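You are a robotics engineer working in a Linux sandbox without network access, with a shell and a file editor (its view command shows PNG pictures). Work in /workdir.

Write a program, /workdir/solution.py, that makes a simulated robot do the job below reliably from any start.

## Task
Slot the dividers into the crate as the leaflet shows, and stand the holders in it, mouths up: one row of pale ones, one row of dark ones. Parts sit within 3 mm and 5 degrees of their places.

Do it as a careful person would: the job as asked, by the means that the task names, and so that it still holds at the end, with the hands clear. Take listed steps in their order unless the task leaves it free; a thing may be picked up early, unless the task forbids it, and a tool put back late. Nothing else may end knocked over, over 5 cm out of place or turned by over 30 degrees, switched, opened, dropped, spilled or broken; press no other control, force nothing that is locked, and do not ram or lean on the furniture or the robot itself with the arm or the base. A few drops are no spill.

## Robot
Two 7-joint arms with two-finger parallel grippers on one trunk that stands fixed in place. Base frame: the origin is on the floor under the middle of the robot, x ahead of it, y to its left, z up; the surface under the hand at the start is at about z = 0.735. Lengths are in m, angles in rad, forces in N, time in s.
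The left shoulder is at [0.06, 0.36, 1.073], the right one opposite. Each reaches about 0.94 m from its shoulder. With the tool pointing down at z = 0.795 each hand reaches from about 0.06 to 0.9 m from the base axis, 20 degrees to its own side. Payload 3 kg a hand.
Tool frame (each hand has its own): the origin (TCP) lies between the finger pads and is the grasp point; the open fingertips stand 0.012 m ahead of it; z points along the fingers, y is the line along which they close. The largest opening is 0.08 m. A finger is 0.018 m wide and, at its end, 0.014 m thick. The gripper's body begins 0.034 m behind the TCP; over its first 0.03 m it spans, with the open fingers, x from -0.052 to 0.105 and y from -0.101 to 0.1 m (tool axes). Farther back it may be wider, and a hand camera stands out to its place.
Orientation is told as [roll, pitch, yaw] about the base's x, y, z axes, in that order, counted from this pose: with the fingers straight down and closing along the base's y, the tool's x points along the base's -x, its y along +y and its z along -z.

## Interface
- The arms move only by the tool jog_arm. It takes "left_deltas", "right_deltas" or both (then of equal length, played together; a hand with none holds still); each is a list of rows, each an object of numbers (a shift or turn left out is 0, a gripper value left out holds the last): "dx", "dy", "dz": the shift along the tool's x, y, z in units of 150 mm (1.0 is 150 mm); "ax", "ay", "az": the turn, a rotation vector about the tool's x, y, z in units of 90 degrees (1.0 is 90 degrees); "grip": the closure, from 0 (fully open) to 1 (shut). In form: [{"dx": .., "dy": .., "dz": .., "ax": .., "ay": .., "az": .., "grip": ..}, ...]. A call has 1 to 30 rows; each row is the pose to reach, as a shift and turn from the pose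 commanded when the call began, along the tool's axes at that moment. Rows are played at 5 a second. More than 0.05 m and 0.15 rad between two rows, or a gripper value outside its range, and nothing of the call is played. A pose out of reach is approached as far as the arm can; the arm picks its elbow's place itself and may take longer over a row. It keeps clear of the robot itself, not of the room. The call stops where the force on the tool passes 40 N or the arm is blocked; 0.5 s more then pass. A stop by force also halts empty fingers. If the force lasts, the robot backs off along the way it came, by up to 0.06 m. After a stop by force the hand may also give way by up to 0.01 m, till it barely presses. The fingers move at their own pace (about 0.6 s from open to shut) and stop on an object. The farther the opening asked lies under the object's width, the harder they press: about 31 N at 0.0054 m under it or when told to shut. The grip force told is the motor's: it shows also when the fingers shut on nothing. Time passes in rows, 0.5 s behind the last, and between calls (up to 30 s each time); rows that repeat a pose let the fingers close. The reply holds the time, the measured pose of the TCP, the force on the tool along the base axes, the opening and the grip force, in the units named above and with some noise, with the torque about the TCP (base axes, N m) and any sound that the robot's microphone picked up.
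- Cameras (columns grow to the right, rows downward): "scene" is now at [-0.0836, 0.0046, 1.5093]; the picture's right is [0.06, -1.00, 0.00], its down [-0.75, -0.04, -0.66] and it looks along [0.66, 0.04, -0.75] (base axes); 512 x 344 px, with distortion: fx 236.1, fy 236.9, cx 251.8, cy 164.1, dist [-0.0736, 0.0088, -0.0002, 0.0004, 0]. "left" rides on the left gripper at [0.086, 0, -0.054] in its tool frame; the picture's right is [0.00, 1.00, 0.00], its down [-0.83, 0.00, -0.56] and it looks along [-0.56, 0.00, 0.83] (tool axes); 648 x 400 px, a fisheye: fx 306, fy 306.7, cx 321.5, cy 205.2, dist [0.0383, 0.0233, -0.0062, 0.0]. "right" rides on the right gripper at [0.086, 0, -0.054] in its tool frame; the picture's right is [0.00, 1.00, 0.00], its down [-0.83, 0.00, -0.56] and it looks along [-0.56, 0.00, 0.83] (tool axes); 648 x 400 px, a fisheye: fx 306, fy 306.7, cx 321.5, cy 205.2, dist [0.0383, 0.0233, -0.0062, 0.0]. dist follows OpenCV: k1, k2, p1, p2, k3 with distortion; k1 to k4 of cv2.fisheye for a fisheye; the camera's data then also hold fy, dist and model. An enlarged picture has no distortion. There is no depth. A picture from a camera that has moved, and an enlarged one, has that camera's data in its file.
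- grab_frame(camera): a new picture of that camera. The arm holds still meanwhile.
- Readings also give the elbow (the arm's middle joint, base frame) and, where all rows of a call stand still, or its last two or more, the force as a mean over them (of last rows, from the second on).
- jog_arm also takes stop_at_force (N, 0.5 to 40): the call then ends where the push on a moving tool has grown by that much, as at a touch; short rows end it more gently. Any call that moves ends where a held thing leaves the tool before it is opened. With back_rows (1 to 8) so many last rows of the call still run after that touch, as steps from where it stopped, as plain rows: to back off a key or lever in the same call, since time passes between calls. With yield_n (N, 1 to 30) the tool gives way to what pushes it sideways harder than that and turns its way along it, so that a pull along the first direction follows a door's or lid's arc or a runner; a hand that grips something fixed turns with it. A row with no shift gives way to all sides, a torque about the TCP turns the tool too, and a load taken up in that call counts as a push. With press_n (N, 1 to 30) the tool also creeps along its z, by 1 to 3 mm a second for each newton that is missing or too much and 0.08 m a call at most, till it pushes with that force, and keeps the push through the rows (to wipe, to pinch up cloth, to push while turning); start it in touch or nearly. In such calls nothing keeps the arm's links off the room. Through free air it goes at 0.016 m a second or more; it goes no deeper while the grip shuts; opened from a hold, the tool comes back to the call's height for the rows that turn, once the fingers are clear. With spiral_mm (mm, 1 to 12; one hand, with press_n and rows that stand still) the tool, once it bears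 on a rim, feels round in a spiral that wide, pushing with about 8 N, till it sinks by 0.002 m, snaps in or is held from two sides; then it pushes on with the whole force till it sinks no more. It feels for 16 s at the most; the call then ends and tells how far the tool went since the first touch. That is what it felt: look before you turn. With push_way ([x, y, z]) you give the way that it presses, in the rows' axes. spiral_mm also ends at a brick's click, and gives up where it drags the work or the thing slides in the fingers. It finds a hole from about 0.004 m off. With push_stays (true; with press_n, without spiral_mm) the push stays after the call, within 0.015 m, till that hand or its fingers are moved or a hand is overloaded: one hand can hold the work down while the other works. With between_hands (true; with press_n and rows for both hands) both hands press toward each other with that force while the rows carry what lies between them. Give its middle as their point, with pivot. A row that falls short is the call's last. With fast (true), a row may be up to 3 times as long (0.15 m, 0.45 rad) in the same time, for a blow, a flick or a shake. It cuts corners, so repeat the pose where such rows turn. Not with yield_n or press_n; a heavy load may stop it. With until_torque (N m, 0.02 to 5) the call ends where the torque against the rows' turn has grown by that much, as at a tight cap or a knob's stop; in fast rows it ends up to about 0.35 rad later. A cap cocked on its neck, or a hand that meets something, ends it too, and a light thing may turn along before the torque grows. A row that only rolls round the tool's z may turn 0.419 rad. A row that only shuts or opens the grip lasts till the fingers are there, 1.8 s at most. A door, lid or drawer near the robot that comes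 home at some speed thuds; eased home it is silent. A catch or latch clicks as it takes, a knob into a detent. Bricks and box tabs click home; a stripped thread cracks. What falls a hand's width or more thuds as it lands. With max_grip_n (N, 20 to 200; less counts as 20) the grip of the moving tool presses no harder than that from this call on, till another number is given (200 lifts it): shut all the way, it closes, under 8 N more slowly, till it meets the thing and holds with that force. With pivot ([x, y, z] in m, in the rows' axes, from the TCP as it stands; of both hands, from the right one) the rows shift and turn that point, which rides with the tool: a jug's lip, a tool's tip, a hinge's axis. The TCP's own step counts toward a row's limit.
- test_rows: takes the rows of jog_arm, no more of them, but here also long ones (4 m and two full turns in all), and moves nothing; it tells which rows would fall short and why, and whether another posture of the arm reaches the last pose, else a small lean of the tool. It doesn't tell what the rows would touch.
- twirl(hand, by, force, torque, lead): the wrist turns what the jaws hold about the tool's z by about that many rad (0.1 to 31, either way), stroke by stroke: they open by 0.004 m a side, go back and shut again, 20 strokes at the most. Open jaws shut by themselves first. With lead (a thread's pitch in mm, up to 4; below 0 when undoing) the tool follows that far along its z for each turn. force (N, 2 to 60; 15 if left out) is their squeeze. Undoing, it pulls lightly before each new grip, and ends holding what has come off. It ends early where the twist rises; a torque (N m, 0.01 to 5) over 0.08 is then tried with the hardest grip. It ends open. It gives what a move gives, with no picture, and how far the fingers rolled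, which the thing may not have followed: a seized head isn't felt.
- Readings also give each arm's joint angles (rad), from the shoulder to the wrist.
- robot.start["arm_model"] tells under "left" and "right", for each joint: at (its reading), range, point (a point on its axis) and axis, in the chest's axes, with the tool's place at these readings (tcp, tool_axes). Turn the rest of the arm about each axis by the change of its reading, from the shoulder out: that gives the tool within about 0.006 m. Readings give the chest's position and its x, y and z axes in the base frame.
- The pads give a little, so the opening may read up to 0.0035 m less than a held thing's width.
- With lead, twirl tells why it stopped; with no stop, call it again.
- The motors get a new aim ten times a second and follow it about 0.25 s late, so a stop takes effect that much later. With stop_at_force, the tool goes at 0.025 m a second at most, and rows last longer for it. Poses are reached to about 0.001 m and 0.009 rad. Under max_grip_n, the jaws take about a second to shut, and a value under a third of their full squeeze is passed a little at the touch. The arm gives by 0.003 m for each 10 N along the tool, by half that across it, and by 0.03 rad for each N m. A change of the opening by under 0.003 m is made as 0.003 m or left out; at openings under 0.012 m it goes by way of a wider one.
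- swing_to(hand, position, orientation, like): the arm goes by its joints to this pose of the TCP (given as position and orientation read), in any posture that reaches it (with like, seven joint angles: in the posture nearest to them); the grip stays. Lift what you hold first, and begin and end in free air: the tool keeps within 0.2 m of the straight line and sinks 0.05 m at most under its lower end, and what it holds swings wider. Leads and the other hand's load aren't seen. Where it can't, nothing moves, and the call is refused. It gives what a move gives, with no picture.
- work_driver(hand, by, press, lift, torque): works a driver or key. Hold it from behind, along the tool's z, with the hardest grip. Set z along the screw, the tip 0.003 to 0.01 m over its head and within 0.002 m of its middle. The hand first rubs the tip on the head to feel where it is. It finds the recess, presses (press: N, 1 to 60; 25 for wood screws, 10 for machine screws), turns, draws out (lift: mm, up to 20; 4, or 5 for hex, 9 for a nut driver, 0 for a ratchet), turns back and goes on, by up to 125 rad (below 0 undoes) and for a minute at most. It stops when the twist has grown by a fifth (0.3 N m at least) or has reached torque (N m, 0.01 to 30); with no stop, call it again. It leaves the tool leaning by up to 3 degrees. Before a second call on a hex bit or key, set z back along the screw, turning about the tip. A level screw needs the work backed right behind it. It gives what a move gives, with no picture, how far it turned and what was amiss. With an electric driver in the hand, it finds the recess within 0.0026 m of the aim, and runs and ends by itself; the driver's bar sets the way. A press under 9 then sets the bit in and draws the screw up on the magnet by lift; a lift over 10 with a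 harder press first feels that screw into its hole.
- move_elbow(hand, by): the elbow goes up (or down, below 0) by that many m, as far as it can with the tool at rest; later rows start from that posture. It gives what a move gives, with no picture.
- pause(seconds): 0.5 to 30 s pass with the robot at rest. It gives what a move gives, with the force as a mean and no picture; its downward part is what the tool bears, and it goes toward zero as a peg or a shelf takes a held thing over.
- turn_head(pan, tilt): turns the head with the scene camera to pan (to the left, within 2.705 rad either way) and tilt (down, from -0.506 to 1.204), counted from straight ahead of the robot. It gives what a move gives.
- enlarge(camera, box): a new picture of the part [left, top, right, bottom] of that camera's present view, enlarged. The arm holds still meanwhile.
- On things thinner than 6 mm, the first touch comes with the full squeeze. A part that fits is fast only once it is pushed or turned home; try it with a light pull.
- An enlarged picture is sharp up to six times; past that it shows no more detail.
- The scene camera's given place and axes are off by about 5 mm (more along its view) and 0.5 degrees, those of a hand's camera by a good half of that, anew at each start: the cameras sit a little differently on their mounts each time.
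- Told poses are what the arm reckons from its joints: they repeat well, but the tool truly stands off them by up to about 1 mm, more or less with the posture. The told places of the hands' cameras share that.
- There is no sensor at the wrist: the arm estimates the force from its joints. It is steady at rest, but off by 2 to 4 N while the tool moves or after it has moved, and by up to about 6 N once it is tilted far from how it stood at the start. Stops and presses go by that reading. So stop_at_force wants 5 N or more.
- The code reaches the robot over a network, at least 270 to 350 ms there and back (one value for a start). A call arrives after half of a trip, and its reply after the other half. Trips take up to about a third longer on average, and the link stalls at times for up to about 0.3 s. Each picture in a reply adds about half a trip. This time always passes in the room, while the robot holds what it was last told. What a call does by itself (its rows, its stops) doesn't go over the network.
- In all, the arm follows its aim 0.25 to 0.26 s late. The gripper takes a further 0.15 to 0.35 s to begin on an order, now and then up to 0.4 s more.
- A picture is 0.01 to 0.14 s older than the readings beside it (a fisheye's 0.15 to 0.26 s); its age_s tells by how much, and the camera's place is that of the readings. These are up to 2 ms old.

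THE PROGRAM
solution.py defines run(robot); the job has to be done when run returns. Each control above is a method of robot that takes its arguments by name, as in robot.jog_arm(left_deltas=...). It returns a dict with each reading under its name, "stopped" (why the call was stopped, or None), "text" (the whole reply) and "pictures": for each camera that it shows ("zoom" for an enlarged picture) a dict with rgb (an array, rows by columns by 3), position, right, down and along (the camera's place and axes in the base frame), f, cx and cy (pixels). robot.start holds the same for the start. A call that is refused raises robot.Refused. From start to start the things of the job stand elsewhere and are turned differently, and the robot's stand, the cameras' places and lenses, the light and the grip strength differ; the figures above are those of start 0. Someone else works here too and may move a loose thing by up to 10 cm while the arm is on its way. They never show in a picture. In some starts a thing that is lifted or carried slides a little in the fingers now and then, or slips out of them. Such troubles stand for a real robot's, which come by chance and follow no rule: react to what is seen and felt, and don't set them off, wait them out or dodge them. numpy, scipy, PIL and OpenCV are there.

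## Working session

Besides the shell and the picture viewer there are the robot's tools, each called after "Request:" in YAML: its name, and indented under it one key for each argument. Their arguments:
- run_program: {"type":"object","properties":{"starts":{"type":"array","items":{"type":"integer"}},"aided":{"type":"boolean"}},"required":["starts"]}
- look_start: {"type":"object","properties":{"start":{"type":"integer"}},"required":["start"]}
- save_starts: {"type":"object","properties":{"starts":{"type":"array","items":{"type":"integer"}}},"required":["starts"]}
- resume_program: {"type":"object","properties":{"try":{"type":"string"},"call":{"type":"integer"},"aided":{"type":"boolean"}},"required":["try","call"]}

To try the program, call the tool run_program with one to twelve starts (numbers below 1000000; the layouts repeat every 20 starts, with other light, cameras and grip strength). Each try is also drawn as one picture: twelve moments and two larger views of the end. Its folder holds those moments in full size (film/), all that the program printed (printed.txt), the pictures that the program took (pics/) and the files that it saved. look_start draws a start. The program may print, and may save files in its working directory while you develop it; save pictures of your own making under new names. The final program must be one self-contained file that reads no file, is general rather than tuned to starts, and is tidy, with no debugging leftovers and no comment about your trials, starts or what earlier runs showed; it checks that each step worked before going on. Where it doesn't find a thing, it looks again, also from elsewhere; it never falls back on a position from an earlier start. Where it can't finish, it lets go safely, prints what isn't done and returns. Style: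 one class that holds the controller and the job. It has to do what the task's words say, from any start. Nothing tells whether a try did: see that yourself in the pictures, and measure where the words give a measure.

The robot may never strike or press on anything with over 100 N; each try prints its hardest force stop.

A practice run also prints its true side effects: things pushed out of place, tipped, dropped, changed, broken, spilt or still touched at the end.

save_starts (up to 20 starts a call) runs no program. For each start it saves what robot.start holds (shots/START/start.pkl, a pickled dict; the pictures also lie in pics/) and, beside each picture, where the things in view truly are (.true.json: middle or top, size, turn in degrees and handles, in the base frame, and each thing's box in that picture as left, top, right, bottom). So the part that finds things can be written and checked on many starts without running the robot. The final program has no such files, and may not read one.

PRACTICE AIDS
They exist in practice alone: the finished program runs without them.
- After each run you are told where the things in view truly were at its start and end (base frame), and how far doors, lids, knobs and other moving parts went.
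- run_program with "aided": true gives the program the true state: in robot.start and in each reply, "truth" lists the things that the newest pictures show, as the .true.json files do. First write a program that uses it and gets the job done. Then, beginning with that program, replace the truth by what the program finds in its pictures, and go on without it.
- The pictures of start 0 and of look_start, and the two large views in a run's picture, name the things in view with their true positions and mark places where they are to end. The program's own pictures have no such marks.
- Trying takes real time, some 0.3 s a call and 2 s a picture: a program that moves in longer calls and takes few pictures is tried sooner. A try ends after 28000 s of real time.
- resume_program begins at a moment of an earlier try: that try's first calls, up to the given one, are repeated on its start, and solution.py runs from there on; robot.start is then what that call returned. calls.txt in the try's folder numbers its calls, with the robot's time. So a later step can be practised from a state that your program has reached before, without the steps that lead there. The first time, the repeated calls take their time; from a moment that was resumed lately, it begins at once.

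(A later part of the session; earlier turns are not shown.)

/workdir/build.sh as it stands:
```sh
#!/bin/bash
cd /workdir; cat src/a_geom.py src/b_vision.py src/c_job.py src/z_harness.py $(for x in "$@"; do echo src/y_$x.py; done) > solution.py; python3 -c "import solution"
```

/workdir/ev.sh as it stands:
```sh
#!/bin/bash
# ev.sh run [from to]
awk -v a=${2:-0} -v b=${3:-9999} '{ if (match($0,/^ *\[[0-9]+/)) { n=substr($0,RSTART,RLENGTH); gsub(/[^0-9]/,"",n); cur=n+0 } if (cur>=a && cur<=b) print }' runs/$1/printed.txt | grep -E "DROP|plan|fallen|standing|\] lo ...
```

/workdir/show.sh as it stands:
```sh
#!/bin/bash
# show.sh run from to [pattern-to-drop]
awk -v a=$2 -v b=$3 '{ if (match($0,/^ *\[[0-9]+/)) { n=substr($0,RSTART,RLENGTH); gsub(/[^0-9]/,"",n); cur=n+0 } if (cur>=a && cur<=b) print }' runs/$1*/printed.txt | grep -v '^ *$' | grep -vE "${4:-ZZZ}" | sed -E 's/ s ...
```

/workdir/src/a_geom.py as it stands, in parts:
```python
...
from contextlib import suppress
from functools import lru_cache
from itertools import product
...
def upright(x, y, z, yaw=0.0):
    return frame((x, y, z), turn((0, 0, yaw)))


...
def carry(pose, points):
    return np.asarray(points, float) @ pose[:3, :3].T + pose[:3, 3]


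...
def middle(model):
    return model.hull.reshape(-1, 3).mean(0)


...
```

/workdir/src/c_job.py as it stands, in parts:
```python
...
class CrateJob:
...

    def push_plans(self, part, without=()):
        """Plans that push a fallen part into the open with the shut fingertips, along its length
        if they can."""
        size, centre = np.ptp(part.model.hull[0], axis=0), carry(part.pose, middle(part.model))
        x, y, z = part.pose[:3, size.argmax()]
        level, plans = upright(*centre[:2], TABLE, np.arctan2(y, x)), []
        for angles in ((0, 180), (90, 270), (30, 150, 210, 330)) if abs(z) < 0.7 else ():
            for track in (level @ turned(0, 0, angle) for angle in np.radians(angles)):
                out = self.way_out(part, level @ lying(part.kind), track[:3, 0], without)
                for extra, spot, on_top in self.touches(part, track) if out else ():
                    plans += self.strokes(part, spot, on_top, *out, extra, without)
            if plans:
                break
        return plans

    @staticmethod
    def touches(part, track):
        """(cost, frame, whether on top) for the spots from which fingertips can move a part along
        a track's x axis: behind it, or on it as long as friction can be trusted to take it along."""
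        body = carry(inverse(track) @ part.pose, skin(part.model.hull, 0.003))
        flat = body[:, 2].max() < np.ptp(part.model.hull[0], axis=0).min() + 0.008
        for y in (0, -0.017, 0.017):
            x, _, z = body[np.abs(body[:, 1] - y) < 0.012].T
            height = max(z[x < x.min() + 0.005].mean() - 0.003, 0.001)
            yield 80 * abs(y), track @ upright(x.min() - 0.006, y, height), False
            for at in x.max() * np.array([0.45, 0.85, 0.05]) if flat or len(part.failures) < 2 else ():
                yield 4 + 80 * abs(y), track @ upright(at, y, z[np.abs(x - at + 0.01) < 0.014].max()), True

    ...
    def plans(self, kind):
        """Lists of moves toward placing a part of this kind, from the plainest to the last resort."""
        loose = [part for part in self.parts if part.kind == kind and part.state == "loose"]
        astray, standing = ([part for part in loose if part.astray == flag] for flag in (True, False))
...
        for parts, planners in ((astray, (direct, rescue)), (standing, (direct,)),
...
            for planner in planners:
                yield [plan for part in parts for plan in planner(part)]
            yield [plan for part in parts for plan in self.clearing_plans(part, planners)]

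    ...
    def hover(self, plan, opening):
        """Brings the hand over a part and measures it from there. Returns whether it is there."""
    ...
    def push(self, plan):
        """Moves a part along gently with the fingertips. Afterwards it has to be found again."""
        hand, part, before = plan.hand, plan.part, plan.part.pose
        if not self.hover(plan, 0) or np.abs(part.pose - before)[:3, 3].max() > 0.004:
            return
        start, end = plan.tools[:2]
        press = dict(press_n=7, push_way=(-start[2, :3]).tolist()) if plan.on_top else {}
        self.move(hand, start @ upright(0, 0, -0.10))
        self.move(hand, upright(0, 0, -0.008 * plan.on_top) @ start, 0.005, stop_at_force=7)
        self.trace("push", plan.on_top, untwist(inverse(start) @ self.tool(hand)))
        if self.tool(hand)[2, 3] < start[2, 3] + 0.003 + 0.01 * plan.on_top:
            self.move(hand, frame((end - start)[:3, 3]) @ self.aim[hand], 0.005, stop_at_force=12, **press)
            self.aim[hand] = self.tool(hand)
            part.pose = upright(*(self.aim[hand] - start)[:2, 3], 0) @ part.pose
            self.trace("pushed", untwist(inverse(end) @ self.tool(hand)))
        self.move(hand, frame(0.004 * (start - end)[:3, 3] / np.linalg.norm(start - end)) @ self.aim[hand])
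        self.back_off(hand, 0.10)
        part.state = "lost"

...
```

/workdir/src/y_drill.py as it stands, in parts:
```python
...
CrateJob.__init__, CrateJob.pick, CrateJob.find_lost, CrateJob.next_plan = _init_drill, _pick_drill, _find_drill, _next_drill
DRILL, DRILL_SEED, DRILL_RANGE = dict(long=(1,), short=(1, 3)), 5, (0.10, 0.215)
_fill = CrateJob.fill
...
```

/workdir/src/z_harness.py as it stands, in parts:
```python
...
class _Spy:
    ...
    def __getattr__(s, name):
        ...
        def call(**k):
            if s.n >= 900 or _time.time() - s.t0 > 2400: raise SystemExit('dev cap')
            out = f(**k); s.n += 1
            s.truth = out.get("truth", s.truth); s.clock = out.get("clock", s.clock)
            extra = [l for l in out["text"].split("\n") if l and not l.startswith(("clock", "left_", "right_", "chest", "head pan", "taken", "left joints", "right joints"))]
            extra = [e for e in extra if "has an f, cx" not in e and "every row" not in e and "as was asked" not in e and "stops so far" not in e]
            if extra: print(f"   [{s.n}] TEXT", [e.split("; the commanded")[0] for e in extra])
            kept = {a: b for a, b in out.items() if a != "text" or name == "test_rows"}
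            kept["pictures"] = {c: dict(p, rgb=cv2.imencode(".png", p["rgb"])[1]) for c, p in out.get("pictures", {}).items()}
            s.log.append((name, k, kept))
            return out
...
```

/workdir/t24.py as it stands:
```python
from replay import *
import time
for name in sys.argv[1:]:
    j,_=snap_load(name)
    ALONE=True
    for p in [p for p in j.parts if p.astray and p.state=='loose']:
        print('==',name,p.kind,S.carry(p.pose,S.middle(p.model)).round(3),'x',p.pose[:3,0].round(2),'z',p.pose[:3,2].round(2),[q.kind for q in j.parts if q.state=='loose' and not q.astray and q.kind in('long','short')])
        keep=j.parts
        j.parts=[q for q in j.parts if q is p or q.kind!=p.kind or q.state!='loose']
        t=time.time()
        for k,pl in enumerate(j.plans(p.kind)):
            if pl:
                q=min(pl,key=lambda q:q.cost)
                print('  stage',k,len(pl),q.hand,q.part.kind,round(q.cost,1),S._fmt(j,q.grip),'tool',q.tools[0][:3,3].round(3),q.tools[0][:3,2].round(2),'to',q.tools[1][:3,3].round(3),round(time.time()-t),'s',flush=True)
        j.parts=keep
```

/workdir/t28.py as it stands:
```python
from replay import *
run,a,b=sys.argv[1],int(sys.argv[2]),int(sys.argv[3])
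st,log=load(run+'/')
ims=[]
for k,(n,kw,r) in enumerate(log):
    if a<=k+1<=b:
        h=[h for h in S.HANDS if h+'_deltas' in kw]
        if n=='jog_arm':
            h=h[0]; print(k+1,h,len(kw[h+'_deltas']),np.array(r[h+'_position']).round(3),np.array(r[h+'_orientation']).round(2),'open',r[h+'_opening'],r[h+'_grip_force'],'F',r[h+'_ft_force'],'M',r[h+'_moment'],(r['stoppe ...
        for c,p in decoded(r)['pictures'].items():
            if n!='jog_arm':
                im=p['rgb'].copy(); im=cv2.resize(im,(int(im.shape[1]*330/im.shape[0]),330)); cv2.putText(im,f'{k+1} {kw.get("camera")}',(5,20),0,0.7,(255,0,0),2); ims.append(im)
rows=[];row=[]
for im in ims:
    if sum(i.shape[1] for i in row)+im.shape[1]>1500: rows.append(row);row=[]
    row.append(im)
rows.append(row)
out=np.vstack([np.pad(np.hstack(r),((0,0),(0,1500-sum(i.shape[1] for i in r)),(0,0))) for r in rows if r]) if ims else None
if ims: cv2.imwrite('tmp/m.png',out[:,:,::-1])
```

Request:
run_program:
  starts: [7,14,16,25,3,1]
  aided: true

```text
start 7: the program ran to its end; ended at 713 s after 300 calls; force stops 0; side effects: none; picture: runs/023_start7/film.png
truly, at the start (base frame, m): carrying crate middle [0.601, 0.068, 0.77], turned -82.0 degrees; long divider middle [0.435, 0.1, 0.772], turned -90.0 degrees; short divider middle [0.64, -0.15, 0.772], turned 0.0 degrees; short divider middle [0.64, -0.205, 0.772], turned 0.0 degrees; short divider middle [0.64, -0.26, 0.772], turned 0.0 degrees; bare holder middle [0.495, 0.345, 0.794], turned -31.0 degrees; bare holder middle [0.645, 0.584, 0.794], turned 121.0 degrees; bare holder middle [0.619, 0.322, 0.794], turned -89.0 degrees; bare holder middle [0.6, -0.34, 0.794], turned 160.0 degrees; stained holder middle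 [0.5, 0.558, 0.794], turned -66.0 degrees; stained holder middle [0.479, 0.455, 0.794], turned -1.0 degrees; stained holder middle [0.782, 0.524, 0.794], turned -7.0 degrees; stained holder middle [0.496, -0.174, 0.794], turned -8.0 degrees; leaflet middle [0.866, 0.091, 0.868], turned -87.0 degrees
truly, at the end (base frame, m): carrying crate middle [0.601, 0.068, 0.77], turned -82.0 degrees; long divider middle [0.601, 0.068, 0.772], turned -82.0 degrees; short divider middle [0.591, 0.143, 0.772], turned 8.0 degrees; short divider middle [0.611, -0.007, 0.772], turned -172.0 degrees; short divider middle [0.601, 0.068, 0.772], turned 8.0 degrees; bare holder middle [0.495, 0.345, 0.794], turned -31.0 degrees; bare holder middle [0.645, 0.584, 0.794], turned 121.0 degrees; bare holder middle [0.619, 0.322, 0.794], turned -89.0 degrees; bare holder middle [0.6, -0.34, 0.794], turned 160.0 degrees; stained holder middle [0.5, 0.558, 0.794], turned -66.0 degrees; stained holder middle [0.479, 0.455, 0.794], turned -1.0 degrees; stained holder middle [0.782, 0.524, 0.794], turned -7.0 degrees; stained holder middle [0.496, -0.174, 0.794], turned -8.0 degrees

start 14: the program ran to its end; ended at 727 s after 315 calls; force stops 0; side effects: none; picture: runs/023_start14/film.png
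truly, at the start (base frame, m): carrying crate middle [0.571, 0.11, 0.77], turned -102.0 degrees; long divider middle [0.385, 0.1, 0.772], turned -90.0 degrees; short divider middle [0.59, -0.15, 0.772], turned 0.0 degrees; short divider middle [0.59, -0.205, 0.772], turned 0.0 degrees; short divider middle [0.59, -0.26, 0.772], turned 0.0 degrees; bare holder middle [0.364, 0.329, 0.794], turned 12.0 degrees; bare holder middle [0.731, 0.493, 0.794], turned -34.0 degrees; bare holder middle [0.605, 0.457, 0.794], turned -20.0 degrees; bare holder middle [0.634, -0.359, 0.794], turned -11.0 degrees; stained holder middle [0.416, 0.445, 0.794], turned -156.0 degrees; stained holder middle [0.522, 0.355, 0.794], turned -86.0 degrees; stained holder middle [0.365, 0.569, 0.794], turned -91.0 degrees; stained holder middle [0.434, -0.161, 0.794], turned 9.0 degrees; leaflet middle [0.865, 0.004, 0.868], turned -80.0 degrees
truly, at the end (base frame, m): carrying crate middle [0.571, 0.11, 0.77], turned -102.0 degrees; long divider middle [0.571, 0.11, 0.772], turned -102.0 degrees; short divider middle [0.572, 0.111, 0.772], turned 168.0 degrees; short divider middle [0.556, 0.036, 0.772], turned -12.0 degrees; short divider middle [0.587, 0.185, 0.772], turned 168.0 degrees; bare holder middle [0.364, 0.329, 0.794], turned 12.0 degrees; bare holder middle [0.731, 0.493, 0.794], turned -34.0 degrees; bare holder middle [0.605, 0.457, 0.794], turned -20.0 degrees; bare holder middle [0.634, -0.359, 0.794], turned -11.0 degrees; stained holder middle [0.416, 0.445, 0.794], turned -156.0 degrees; stained holder middle [0.522, 0.355, 0.794], turned -86.0 degrees; stained holder middle [0.365, 0.569, 0.794], turned -91.0 degrees; stained holder middle [0.434, -0.161, 0.794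], turned 9.0 degrees

start 16: the program ran to its end; ended at 657 s after 294 calls; force stops 0; side effects: none; picture: runs/023_start16/film.png
truly, at the start (base frame, m): carrying crate middle [0.512, 0.061, 0.77], turned -90.0 degrees; long divider middle [0.385, 0.05, 0.772], turned -90.0 degrees; short divider middle [0.59, -0.2, 0.772], turned 0.0 degrees; short divider middle [0.59, -0.255, 0.772], turned 0.0 degrees; short divider middle [0.59, -0.31, 0.772], turned 0.0 degrees; bare holder middle [0.418, 0.308, 0.794], turned -163.0 degrees; bare holder middle [0.517, 0.501, 0.794], turned -71.0 degrees; bare holder middle [0.736, 0.274, 0.794], turned 101.0 degrees; bare holder middle [0.442, -0.396, 0.794], turned 170.0 degrees; stained holder middle [0.397, 0.477, 0.794], turned 57.0 degrees; stained holder middle [0.56, 0.309, 0.794], turned 47.0 degrees; stained holder middle [0.679, 0.401, 0.794], turned -97.0 degrees; stained holder middle [0.442, -0.284, 0.794], turned 71.0 degrees; leaflet middle [0.843, -0.037, 0.868], turned -81.0 degrees
truly, at the end (base frame, m): carrying crate middle [0.511, 0.072, 0.77], turned -89.0 degrees; long divider middle [0.511, 0.072, 0.772], turned -89.0 degrees; short divider middle [0.513, -0.004, 0.772], turned -179.0 degrees; short divider middle [0.511, 0.072, 0.772], turned -179.0 degrees; short divider middle [0.51, 0.148, 0.772], turned 1.0 degrees; bare holder middle [0.418, 0.308, 0.794], turned -163.0 degrees; bare holder middle [0.517, 0.501, 0.794], turned -71.0 degrees; bare holder middle [0.736, 0.274, 0.794], turned 101.0 degrees; bare holder middle [0.442, -0.396, 0.794], turned 170.0 degrees; stained holder middle [0.397, 0.477, 0.794], turned 57.0 degrees; stained holder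 middle [0.56, 0.309, 0.794], turned 47.0 degrees; stained holder middle [0.679, 0.401, 0.794], turned -97.0 degrees; stained holder middle [0.442, -0.284, 0.794], turned 71.0 degrees

start 25: the program ran to its end; ended at 959 s after 353 calls; force stops 0; side effects: none; picture: runs/023_start25/film.png
truly, at the start (base frame, m): carrying crate middle [0.525, -0.098, 0.77], turned -91.0 degrees; long divider middle [0.335, -0.1, 0.772], turned -90.0 degrees; short divider middle [0.54, -0.35, 0.772], turned 0.0 degrees; short divider middle [0.54, -0.405, 0.772], turned 0.0 degrees; short divider middle [0.54, -0.46, 0.772], turned 0.0 degrees; bare holder middle [0.364, 0.204, 0.794], turned 99.0 degrees; bare holder middle [0.554, 0.256, 0.794], turned 66.0 degrees; bare holder middle [0.579, 0.141, 0.794], turned -172.0 degrees; bare holder middle [0.421, -0.541, 0.794], turned -168.0 degrees; stained holder middle [0.357, 0.361, 0.794], turned -78.0 degrees; stained holder middle [0.466, 0.138, 0.794], turned -80.0 degrees; stained holder middle [0.693, 0.283, 0.794], turned -65.0 degrees; stained holder middle [0.374, -0.356, 0.794], turned 99.0 degrees; leaflet middle [0.821, -0.065, 0.868], turned -83.0 degrees; work gloves middle [0.852, 0.348, 0.748], turned -78.0 degrees
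truly, at the end (base frame, m): carrying crate middle [0.525, -0.098, 0.77], turned -91.0 degrees; long divider middle [0.525, -0.098, 0.772], turned -91.0 degrees; short divider middle [0.539, -0.296, 0.738], turned -1.0 degrees; short divider middle [0.54, -0.405, 0.772], turned 0.0 degrees; short divider middle [0.54, -0.46, 0.772], turned 0.0 degrees; bare holder middle [0.415, 0.259, 0.794], turned 90.0 degrees; bare holder middle [0.554, 0.256, 0.794], turned 66.0 degrees; bare holder middle [0.579, 0.141, 0.794], turned -172.0 degrees; bare holder middle [0.335, 0.138, 0.794], turned -90.0 degrees; stained holder middle [0.357, 0.361, 0.794], turned -78.0 degrees; stained holder middle [0.466, 0.138, 0.794], turned -80.0 degrees; stained holder middle [0.693, 0.283, 0.794], turned -65.0 degrees; stained holder middle [0.533, -0.543, 0.794], turned 0.0 degrees

start 3: the program ran to its end; ended at 989 s after 396 calls; force stops 0; side effects: none; picture: runs/023_start3/film.png
truly, at the start (base frame, m): carrying crate middle [0.646, 0.077, 0.77], turned -78.0 degrees; long divider middle [0.435, 0.1, 0.772], turned -90.0 degrees; short divider middle [0.64, -0.15, 0.772], turned 0.0 degrees; short divider middle [0.64, -0.205, 0.772], turned 0.0 degrees; short divider middle [0.64, -0.26, 0.772], turned 0.0 degrees; bare holder middle [0.568, 0.329, 0.794], turned -168.0 degrees; bare holder middle [0.589, 0.484, 0.794], turned 74.0 degrees; bare holder middle [0.67, 0.333, 0.794], turned 12.0 degrees; bare holder middle [0.459, -0.345, 0.794], turned -157.0 degrees; stained holder middle [0.455, 0.581, 0.794], turned -78.0 degrees; stained holder middle [0.435, 0.43, 0.794], turned -32.0 degrees; stained holder middle [0.724, 0.499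, 0.794], turned 163.0 degrees; stained holder middle [0.456, -0.157, 0.794], turned 95.0 degrees
truly, at the end (base frame, m): carrying crate middle [0.646, 0.077, 0.77], turned -78.0 degrees; long divider middle [0.647, 0.077, 0.772], turned -78.0 degrees; short divider middle [0.647, 0.077, 0.772], turned 12.0 degrees; short divider middle [0.662, 0.003, 0.772], turned 12.0 degrees; short divider middle [0.631, 0.151, 0.772], turned 12.0 degrees; bare holder middle [0.635, 0.575, 0.794], turned 180.0 degrees; bare holder middle [0.589, 0.484, 0.794], turned 74.0 degrees; bare holder middle [0.67, 0.333, 0.794], turned 12.0 degrees; bare holder middle [0.459, -0.345, 0.794], turned -157.0 degrees; stained holder middle [0.455, 0.581, 0.794], turned -78.0 degrees; stained holder middle [0.435, 0.43, 0.794], turned -32.0 degrees; stained holder middle [0.724, 0.499, 0.794], turned 163.0 degrees; stained holder middle [0.456, -0.157, 0.794], turned 95.0 degrees

start 1: the program ran to its end; ended at 694 s after 281 calls; force stops 0; side effects: none; picture: runs/023_start1/film.png
truly, at the start (base frame, m): carrying crate middle [0.534, 0.105, 0.77], turned -78.0 degrees; long divider middle [0.385, 0.1, 0.772], turned -90.0 degrees; short divider middle [0.59, -0.15, 0.772], turned 0.0 degrees; short divider middle [0.59, -0.205, 0.772], turned 0.0 degrees; short divider middle [0.59, -0.26, 0.772], turned 0.0 degrees; bare holder middle [0.382, 0.415, 0.794], turned -55.0 degrees; bare holder middle [0.591, 0.5, 0.794], turned -144.0 degrees; bare holder middle [0.684, 0.37, 0.794], turned -87.0 degrees; bare holder middle [0.643, -0.358, 0.794], turned 32.0 degrees; stained holder middle [0.387, 0.573, 0.794], turned 71.0 degrees; stained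 holder middle [0.558, 0.39, 0.794], turned -71.0 degrees; stained holder middle [0.714, 0.473, 0.794], turned 28.0 degrees; stained holder middle [0.385, -0.22, 0.794], turned -137.0 degrees; leaflet middle [0.857, 0.082, 0.868], turned -106.0 degrees
truly, at the end (base frame, m): carrying crate middle [0.534, 0.105, 0.77], turned -78.0 degrees; long divider middle [0.535, 0.105, 0.772], turned -78.0 degrees; short divider middle [0.587, -0.104, 0.742], turned 1.0 degrees; short divider middle [0.55, 0.031, 0.772], turned 12.0 degrees; short divider middle [0.535, 0.105, 0.772], turned 12.0 degrees; bare holder middle [0.382, 0.415, 0.794], turned -55.0 degrees; bare holder middle [0.591, 0.5, 0.794], turned -144.0 degrees; bare holder middle [0.684, 0.37, 0.794], turned -87.0 degrees; bare holder middle [0.643, -0.358, 0.794], turned 32.0 degrees; stained holder middle [0.387, 0.573, 0.794], turned 71.0 degrees; stained holder middle [0.558, 0.39, 0.794], turned -71.0 degrees; stained holder middle [0.714, 0.473, 0.794], turned 28.0 degrees; stained holder middle [0.423, -0.3, 0.794], turned -90.0 degrees
```

```bash
cd /workdir; for s in 25 1 16 3 7 14; do echo "== $s"; W=130 ./ev.sh 023_start$s | grep -vE "heard: thud'\]|\] lost|DROP|^real|^Done" | sed -E 's/ fit\[.*//' | head -22; done
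```

```text
== 25
[69] fallen long(0.388,-0.100,0.737 y91 l91 t90)
[84] set down m[-0.4,-0.3,1.1,0.2,3.6,-2.4]
[102] set down m[-1.5,-1.1,0.9,-2.5,3.8,2.5]
[107] plan long(0.388,-0.100,0.737 y91 l91 t90) left 6.4 None
[112] push False m[0.5,-0.3,0.5,-6.8,-2,0.5]
[113] pushed m[-0.6,-0,1.2,-4.4,-2,1.5]
[135] fallen long(0.391,-0.209,0.738 y91.2 l89.8 t90)
[137] plan long(0.391,-0.209,0.738 y91.2 l89.8 t90) right 7.9 None
[142] push True m[-0.5,0,-0.3,-0,5,0.7]
[143] pushed m[-55.1,-1.6,-0.3,3,0,0.7]
[165] fallen long(0.387,-0.229,0.738 y86.8 l89.8 t90)
[167] plan long(0.387,-0.229,0.738 y86.8 l89.8 t90) left 5.4 None
[173] push False m[-0.7,0.2,0.1,-3,-9,-9.4]
[175] pushed m[-0.6,0.7,0,-3,-9,-9.4]
[198] fallen long(0.382,-0.357,0.737 y87.5 l89.7 t90)
[214] set down m[0.1,0,0.5,0.4,1.9,4.2]
[232] set down m[1.9,0.3,0.9,-1.4,3.9,0.8]
[243] plan long(0.382,-0.357,0.737 y87.5 l89.7 t90) right 7.2 grip[[140,-10,29] z[0,1,0] w58 sk0 taker0]
[353] fallen short(0.540,-0.296,0.737 y178.9 l91 t90)
DEV CAP
== 1
   [44] TEXT ['stop 8 (left hand): the held thing left the tool']
[55] standing long(0.388,0.101,0.772 y90 l0 t2)
[122] standing short(0.587,-0.204,0.772 y-0.1 l0 t2)
[188] fallen short(0.588,-0.112,0.752 y-0.2 l59.1 t60)
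[222] plan short(0.588,-0.112,0.752 y-0.2 l59.1 t60) right 7.7 None
[227] push True m[0.2,1.2,8,-2,-0,2.9]
[228] pushed m[0.6,64.8,13.5,-7,4,1.9]
[251] fallen short(0.587,-0.104,0.744 y0.6 l78 t81)
[266] set down m[-0.3,-1.2,1.4,-1.8,4.7,-2.2]
[271] plan short(0.587,-0.104,0.744 y0.6 l78 t81) left 9.4 None
Not done. Still to be put into the crate: {'long': 0,'short': 1,'pale': 4,'dark': 4}
== 16
[58] standing long(0.385,0.049,0.772 y90 l0 t0)
[132] fallen short(0.557,-0.121,0.763 y4 l7.7 t8)
[134] plan short(0.557,-0.121,0.763 y4 l7.7 t8) right 9.6 grip[[-56,0,49] z[0,0,-1] w6 sk0.25]
[237] fallen short(0.581,-0.303,0.756 y-74.5 l73.2 t73)
[239] plan short(0.581,-0.303,0.756 y-74.5 l73.2 t73) right 7.5 grip[[60,10,29] z[0,-1,0] w58 sk0 taker-0.02]
== 3
[68] standing dark(0.456,0.581,0.794 y12.5 l0 t0)
[79] fallen long(0.520,0.088,0.738 y103.2 l89.8 t90)
[94] set down m[0.3,0.2,1.3,-0.5,-4.5,1.4]
[99] plan long(0.520,0.088,0.738 y103.2 l89.8 t90) left 6.9 None
[105] push False m[0.1,-0.8,0.6,2,1.1,-2.8]
[106] pushed m[0.4,-1.2,0.5,2,1.1,-2.8]
[130] fallen long(0.513,0.131,0.737 y102.7 l90 t90)
[132] plan long(0.513,0.131,0.737 y102.7 l90 t90) left 7.5 grip[[140,10,29] z[0,-1,0] w58 sk0 taker0]
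[213] fallen short(0.653,-0.251,0.765 y174.5 l90.2 t90)
[215] plan short(0.653,-0.251,0.765 y174.5 l90.2 t90) right 8.3 grip[[74,-5,29] z[-0.3,0.96,0] w58 sk0 taker-0.02]
[340] fallen short(0.577,-0.184,0.763 y18.2 l94.7 t95)
[342] plan short(0.577,-0.184,0.763 y18.2 l94.7 t95) right 6.4 grip[[64,-5,29] z[-0.3,0.96,0] w58 sk0 taker-0.02]
== 7
[69] fallen long(0.478,0.111,0.752 y-85.1 l56.1 t57)
[71] plan long(0.478,0.111,0.752 y-85.1 l56.1 t57) left 8.7 grip[[0,0,49] z[0,0,-1] w6 sk0.75]
[137] fallen short(0.606,-0.045,0.798 y-14.9 l79 t79)
[139] plan short(0.606,-0.045,0.798 y-14.9 l79 t79) right 5 grip[[64,-5,29] z[-0.3,0.96,0] w58 sk0 taker-0.02]
[244] fallen short(0.693,-0.221,0.765 y175.5 l89.7 t90)
[246] plan short(0.693,-0.221,0.765 y175.5 l89.7 t90) right 4.8 grip[[60,-3,29] z[0,1,0] w58 sk0 taker-0.045]
== 14
[69] fallen long(0.388,0.097,0.764 y-77.5 l89.7 t90)
[71] plan long(0.388,0.097,0.764 y-77.5 l89.7 t90) left 5.2 grip[[80,-8,29] z[0,1,0] w58 sk0 taker0]
[165] fallen short(0.606,-0.118,0.753 y-179.8 l127 t126)
[219] standing short(0.589,-0.152,0.772 y-0.2 l0 t2)
[258] plan short(0.607,-0.119,0.753 y-180 l125.9 t126) left 13.8 grip[[20,0,9] z[0,0,1] w6 sk0.75 taker-0.02]
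   [283] TEXT ['left hand oor: row 6 (row 6: joint 5,6 at its end; short by 0.017 m and 0 rad)']
   [284] TEXT ['left hand oor: row 15 (row 15: joint 5,6 at its end; short by 0.01 m and 0.035 rad)']
```

```bash
cd /workdir && W=190 ./show.sh 023_start1 251 300 "crate|update (pale|dark)|load|fits" | cut -c1-190 | tail -22; python3 t28.py 023_start1 243 251 >/dev/null; python3 -c "
import cv2; im=cv2.imread('tmp/m.png'); print(im.shape); cv2.imwrite('tmp/m2.png',cv2.resize(im,None,fx=0.75,fy=0.75,interpolation=cv2.INTER_AREA))"; ls runs/023_start1/snap* runs/023_start25/snap* | sed 's/.*start//' | tr '\n' ' '
```

```text
[264] gripped short(0.607,-0.119,0.753 y180.0 l126.0 err -2.0,5.0,-6.0 -0.0d t146) 0.01 0.0060
[278] update short(0.482,-0.002,1.030 y0.9 l89.8 err -0.4,0.5,0.3 -0.1d t90) 0.80 m[-0.1,0.2,0.6,-2.2,-1.0,-0.2]
[281] gripped short(0.482,-0.002,1.030 y0.8 l89.7 err -0.4,-0.2,0.5 -0.2d t90) 0.00 0.0060
   [283] TEXT ['left hand out of reach,approached as far as the arm can: row 6 (row 6: joint 5,6 at its end (1 is at the shoulder); short by 0.017 m and 0.0 rad)']
   [284] TEXT ['left hand out of reach,approached as far as the arm can: row 15 (row 15: joint 5,6 at its end (1 is at the shoulder); short by 0.01 m and 0.035 rad)']
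[289] off m[0.3,0.4,0.5]
[293] off m[0.1,0.6,0.4]
[297] off m[0.4,0.6,0.4]
[298] lowered 0.05 0.00 [1.6,0.3,-2.3]
[258] update short(0.501,-0.003,1.019 y179.7 l44.9 err 0.4,-0.7,0.7 -0.3d t45) 0.80 m[0.2,0.1,0.1,-1.1,10.0,-0.6]
[261] gripped short(0.501,-0.003,1.019 y-179.9 l44.8 err -0.1,-0.7,-0.1 0.1d t45) 0.00 0.0060
[269] off m[0.2,0.7,0.4]
[273] off m[0.9,0.7,0.3]
[277] off m[0.5,0.5,0.5]
[278] lowered 0.05 0.00 [0.1,0.0,3.7]
[282] lowered 0 -0.00 [-0.6,0.2,10.6]
[288] check short(0.510,0.148,0.772 y1.0 l0.0 err 0.1,-0.3,0.0 -0.0d t0) fit[s0.93 n79] m[-0.0,-0.1,0.0,0.0,0.0,-2.7]
[292] check long(0.511,0.071,0.772 y-89.1 l0.0 err -0.2,-0.5,-0.0 -0.1d t0) fit[s0.76 n533] m[0.2,0.3,0.0,0.0,0.0,1.2]
[292] check short(0.512,-0.005,0.772 y0.9 l0.0 err -1.0,-0.5,-0.0 -0.1d t0) fit[s0.80 n271] m[0.4,0.2,0.0,0.0,0.0,0.1]
[292] check short(0.511,0.071,0.772 y0.9 l0.0 err -0.2,-0.5,-0.0 -0.1d t0) fit[s0.83 n268] m[0.1,0.1,0.0,0.0,0.0,2.2]
[292] check short(0.510,0.147,0.772 y0.9 l0.0 err -0.4,-0.6,0.0 -0.1d t0) fit[s0.83 n270] m[-0.0,-0.1,0.0,0.0,0.0,-1.8]
real 1202 cpu 218 calls 294
(660, 1500, 3)
1/snap_112.pkl 1/snap_166.pkl 1/snap_188.pkl 1/snap_221.pkl 1/snap_230.pkl 1/snap_251.pkl 1/snap_269.pkl 1/snap_272.pkl 1/snap_281.pkl 1/snap_45.pkl 25/snap_105.pkl 25/snap_115.pkl 25/snap_135.pkl 25/snap_145.pkl 25/snap_165.pkl 25/snap_177.pkl 25/snap_198.pkl 25/snap_217.pkl 25/snap_235.pkl 25/snap_333.pkl 25/snap_353.pkl 25/snap_48.pkl 25/snap_69.pkl 25/snap_87.pkl 
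```

View /workdir/tmp/m2.png

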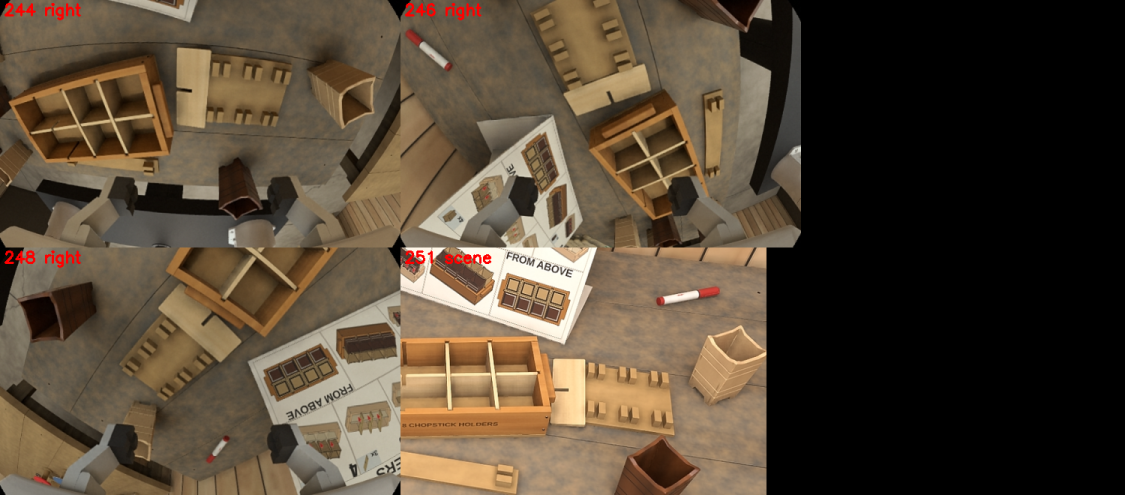

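```bash
cd /workdir && sed -i 's#runs/$1\*/printed.txt#runs/$1/printed.txt#' show.sh && W=200 ./show.sh 023_start1 222 229 "crate|load|fits";  W=200 ./show.sh 023_start1 267 300 "crate|update (pale|dark)|load|fits" ; python3 t28.py 023_start1 226 229 | cut -c1-170; cp runs/023_start1/snap_281.pkl tmp/snap_g1.pkl; cp runs/023_start1/snap_269.pkl tmp/snap_g2.pkl; cp runs/023_start25/snap_353.pkl tmp/snap_g3.pkl; export OPENBLAS_NUM_THREADS=1; python3 t24.py g1 g2 > tmp/a.txt 2>&1 & python3 t24.py g3 > tmp/b.txt 2>&1; wait; cat tmp/a.txt tmp/b.txt
```

```text
[222] plan short(0.588,-0.112,0.752 y-0.2 l59.1 err 0.7,-0.3,0.5 -0.2d t60) right 7.7007 None
[225] update short(0.588,-0.112,0.752 y-0.2 l59.1 err 0.7,-0.3,0.5 -0.2d t60) 0.82 m[-0.1,0.6,0.3,7.8,3.8,-0.6]
[227] push True m[0.2,1.2,8.0,-2.0,-0.0,2.9]
[228] pushed m[0.6,64.8,13.5,-7.0,4.0,1.9]
[271] plan short(0.587,-0.104,0.744 y0.6 l78.0 err 0.2,0.0,1.5 -0.4d t81) left 9.4504 None
[281] update short(0.587,-0.104,0.744 y0.6 l78.0 err 0.2,0.0,1.5 -0.4d t81) 0.86 m[1.2,-1.1,1.3,42.7,5.1,1.2]
real 1461 cpu 450 calls 281
226 right 4 [ 0.602 -0.122  0.881] [0.   0.   1.04] open 0.0 25.3 F [0.6, 0.7, 1.7] M [0.04, 0.1, 0.1] 
227 right 25 [ 0.602 -0.121  0.773] [0.   0.   1.04] open 0.0 25.4 F [0.1, 1.4, 1.1] M [-0.07, -0.02, 0.07] 
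228 right 19 [ 0.612 -0.127  0.768] [0.01 0.   1.04] open 0.0 24.4 F [-1.4, 1.4, 2.5] M [-0.09, 0.12, -0.07] stopped in row 6 (right hand): the force on the to
229 right 4 [ 0.609 -0.126  0.768] [0.   0.   1.04] open 0.0 25.1 F [1.0, 1.3, 0.7] M [-0.07, 0.11, -0.04] 
== g1 short [ 0.589 -0.106  0.741] x [1.   0.02 0.01] z [ 0.01 -0.99  0.17] []
== g2 short [ 0.587 -0.104  0.744] x [1.   0.01 0.01] z [ 0.01 -0.98  0.21] []
  stage 5 2 left short 9.5 None tool [ 0.536 -0.109  0.763] [-0.    0.36 -0.93] to [ 0.441 -0.11   0.763] 7 s
== g3 short [ 0.54  -0.296  0.737] x [-1.    0.02 -0.  ] z [ 0.02  1.   -0.02] ['short', 'short']
  stage 5 15 right short 5.8 None tool [ 0.443 -0.298  0.751] [ 0.01  0.36 -0.93] to [ 0.478 -0.299  0.751] 5 s
```

```bash
cd /workdir && python3 - <<'EOF'
p='src/c_job.py'; s=open(p).read()
def rep(a,b,n=1):
    global s
    assert s.count(a)==n,(s.count(a),a)
    s=s.replace(a,b)
rep('''    def push_plans(self, part, without=()):
        """Plans that push a fallen part into the open with the shut fingertips, along its length
        if they can."""''','''    def push_plans(self, part, without=(), rise=0.012):
        """Plans that push a fallen part into the open with the shut fingertips, along its length
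        if they can. They press on its top only if it lies flat to within `rise`."""''')
rep("self.touches(part, track) if out","self.touches(part, track, rise) if out")
rep('''    def touches(part, track):
        """(cost, frame, whether on top) for the spots from which fingertips can move a part along
        a track's x axis: behind it, or on it as long as friction can be trusted to take it along."""''','''    def touches(part, track, rise):
        """(cost, frame, whether on top) for the spots from which fingertips can move a part along
        a track's x axis: behind it, or on it, where friction takes it along."""''')
rep("axis=0).min() + 0.008\n","axis=0).min() + rise\n")
rep("if flat or len(part.failures) < 2 else ():","if flat else ():")
rep('''        direct, rescue, push = self.direct_plans, self.rescue_plans, self.push_plans
        for parts, planners in ((astray, (direct, rescue)), (standing, (direct,)),
                                (astray, (push,)), (standing, (rescue,))):''','''        direct, rescue, push = self.direct_plans, self.rescue_plans, self.push_plans
        for parts, planners in ((astray, (direct, rescue)), (standing, (direct,)), (astray, (push,)),
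                                (standing, (rescue,)), (astray, (partial(push, rise=0.1),))):''')
rep('''        hand, part, before = plan.hand, plan.part, plan.part.pose
        if not self.hover(plan, 0) or np.abs(part.pose - before)[:3, 3].max() > 0.004:
            return
        start, end = plan.tools[:2]
''','''        hand, part, before = plan.hand, plan.part, plan.part.pose
        if not self.hover(plan, 0):
            return
        moved = carry(part.pose, middle(part.model)) - carry(before, middle(part.model))
        if np.linalg.norm(moved) > 0.005:
            return
        start, end = (upright(*moved[:2], 0) @ tool for tool in plan.tools[:2])
''')
rep("0.005, stop_at_force=12, **press)","0.005,\n                      stop_at_force=22 if press else 12, **press)")
open(p,'w').write(s)
p='src/a_geom.py'; s=open(p).read()
rep("from functools import lru_cache","from functools import lru_cache, partial")
open(p,'w').write(s)
EOF
./build.sh; export OPENBLAS_NUM_THREADS=1; python3 t24.py g1 ; python3 - <<'EOF'
s=open('/workdir/src/y_drill.py').read()
s=s.replace("dict(long=(1,), short=(1, 3)), 5, (0.10, 0.215)","dict(short=(1, 3, 5)), 6, (0.15, 0.215)")
open('/workdir/src/y_drill.py','w').write(s)
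EOF
sed -i 's/s.t0 > 2400/s.t0 > 3000/' src/z_harness.py; ./build.sh drill
```

```text
== g1 short [ 0.589 -0.106  0.741] x [1.   0.02 0.01] z [ 0.01 -0.99  0.17] []
  stage 5 5 left short 10.1 None tool [ 0.568 -0.11   0.761] [-0.01  0.36 -0.93] to [ 0.473 -0.112  0.761] 8 s
  stage 9 5 left short 10.1 None tool [ 0.568 -0.11   0.761] [-0.01  0.36 -0.93] to [ 0.473 -0.112  0.761] 19 s
```

```bash
cd /workdir && ls && wc -l src/*.py && cat build.sh make_final.py && cat src/y_drill.py
```

```text
build.sh
cal.pkl
cam.py
cap.py
chk.py
dev.py
ev.sh
make_final.py
mont.py
pics
replay.py
runs
shots
show.sh
solution.py
src
start0
t1.py
t10.py
t11.py
t12.py
t13.py
t14.py
t15.py
t16.py
t17.py
t18.py
t19.py
t2.py
t20.py
t21.py
t22.py
t23.py
t24.py
t25.py
t26.py
t27.py
t28.py
t29.py
t3.py
t30.py
t31.py
t32.py
t33.py
t34.py
t35.py
t36.py
t4.py
t5.py
t6.py
t7.py
t8.py
t9.py
tmp
   308 src/a_geom.py
   343 src/b_vision.py
  1206 src/c_job.py
    41 src/y_drill.py
    28 src/y_resume.py
    11 src/y_slide.py
    11 src/y_snap.py
    29 src/y_topple.py
    66 src/z_harness.py
  2043 total
#!/bin/bash
cd /workdir; cat src/a_geom.py src/b_vision.py src/c_job.py src/z_harness.py $(for x in "$@"; do echo src/y_$x.py; done) > solution.py; python3 -c "import solution"
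import re,ast
s=''.join(open(f'/workdir/src/{n}.py').read() for n in ('a_geom','b_vision','c_job'))
tree=ast.parse(s); drop=set()
for n in ast.walk(tree):
    if isinstance(n,ast.Expr) and isinstance(n.value,ast.Call) and getattr(n.value.func,'attr','')=='trace': drop|=set(range(n.lineno,n.end_lineno+1))
    if isinstance(n,ast.FunctionDef) and n.name=='trace': drop|=set(range(n.lineno,n.end_lineno+2))
s=''.join(l for k,l in enumerate(s.splitlines(True),1) if k not in drop).rstrip()+'\n'
assert 'trace' not in s
open('/workdir/solution.py','w').write(s); compile(s,'s','exec'); print(len(s.splitlines()),'lines, longest',max(map(len,s.splitlines())))

# dev: lets parts fall on purpose at some point of the carry, to practise the recovery
_rng = None
_play = CrateJob.play
def _play_drop(job, hand, poses, opening=None, **options):
    load = job.held[hand]
    if load and job.drop_at is not None and not options and opening is None and load.grip.width < 0.01:
        path = np.cumsum(np.linalg.norm(np.diff([job.aim[hand][:3, 3]] + [p[:3, 3] for p in poses], axis=0), axis=1))
        k = int(np.searchsorted(path, job.drop_at))
        if k < min(len(poses), 26):
            poses = poses[:k + 2]
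            rows = [job.row(hand, p, 0.02 if i >= k - 1 else None) for i, p in enumerate(poses + [poses[-1]] * 2)]
            job.readings.update(job.robot.jog_arm(**{hand + "_deltas": rows})); job.aim[hand] = job.tool(hand)
            job.drop_at = None
            job.set_opening(hand, 0); job.trace("DROP", job.tool(hand)[:3, 3])
            return False
        job.drop_at -= path[-1]
    return _play(job, hand, poses, opening, **options)
CrateJob.play = _play_drop
def _snap(job):
    _pickle.dump(({k: v for k, v in vars(job).items() if k != "robot"}, dict(job.robot.start), job.robot.truth, None), open(f"snap_{job.robot.n}.pkl", "wb"))
_pick, _find_lost, _next_plan, _init = CrateJob.pick, CrateJob.find_lost, CrateJob.next_plan, CrateJob.__init__
def _init_drill(job, robot):
    global _rng
    _init(job, robot); job.drop_at = None; job.picks = {}
    _rng = np.random.default_rng(int(abs(job.robot.start["left_position"][0]) * 1e4) + DRILL_SEED)
def _pick_drill(job, plan):
    job.drop_at = None; kind = plan.part.kind
    if plan.goal is None and not plan.part.astray:
        job.picks[kind] = job.picks.get(kind, 0) + 1
        if job.picks[kind] in DRILL.get(kind, ()): job.drop_at = _rng.uniform(*DRILL_RANGE)
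    return _pick(job, plan)
def _find_drill(job):
    job.drop_at = None; _snap(job); return _find_lost(job)
def _next_drill(job, kind):
    if any(p.astray and p.state == "loose" for p in job.parts): _snap(job)
    return _next_plan(job, kind)
CrateJob.__init__, CrateJob.pick, CrateJob.find_lost, CrateJob.next_plan = _init_drill, _pick_drill, _find_drill, _next_drill
DRILL, DRILL_SEED, DRILL_RANGE = dict(short=(1, 3, 5)), 6, (0.15, 0.215)
_fill = CrateJob.fill
CrateJob.fill = lambda job, kinds: kinds == HOLDERS or _fill(job, kinds)
```

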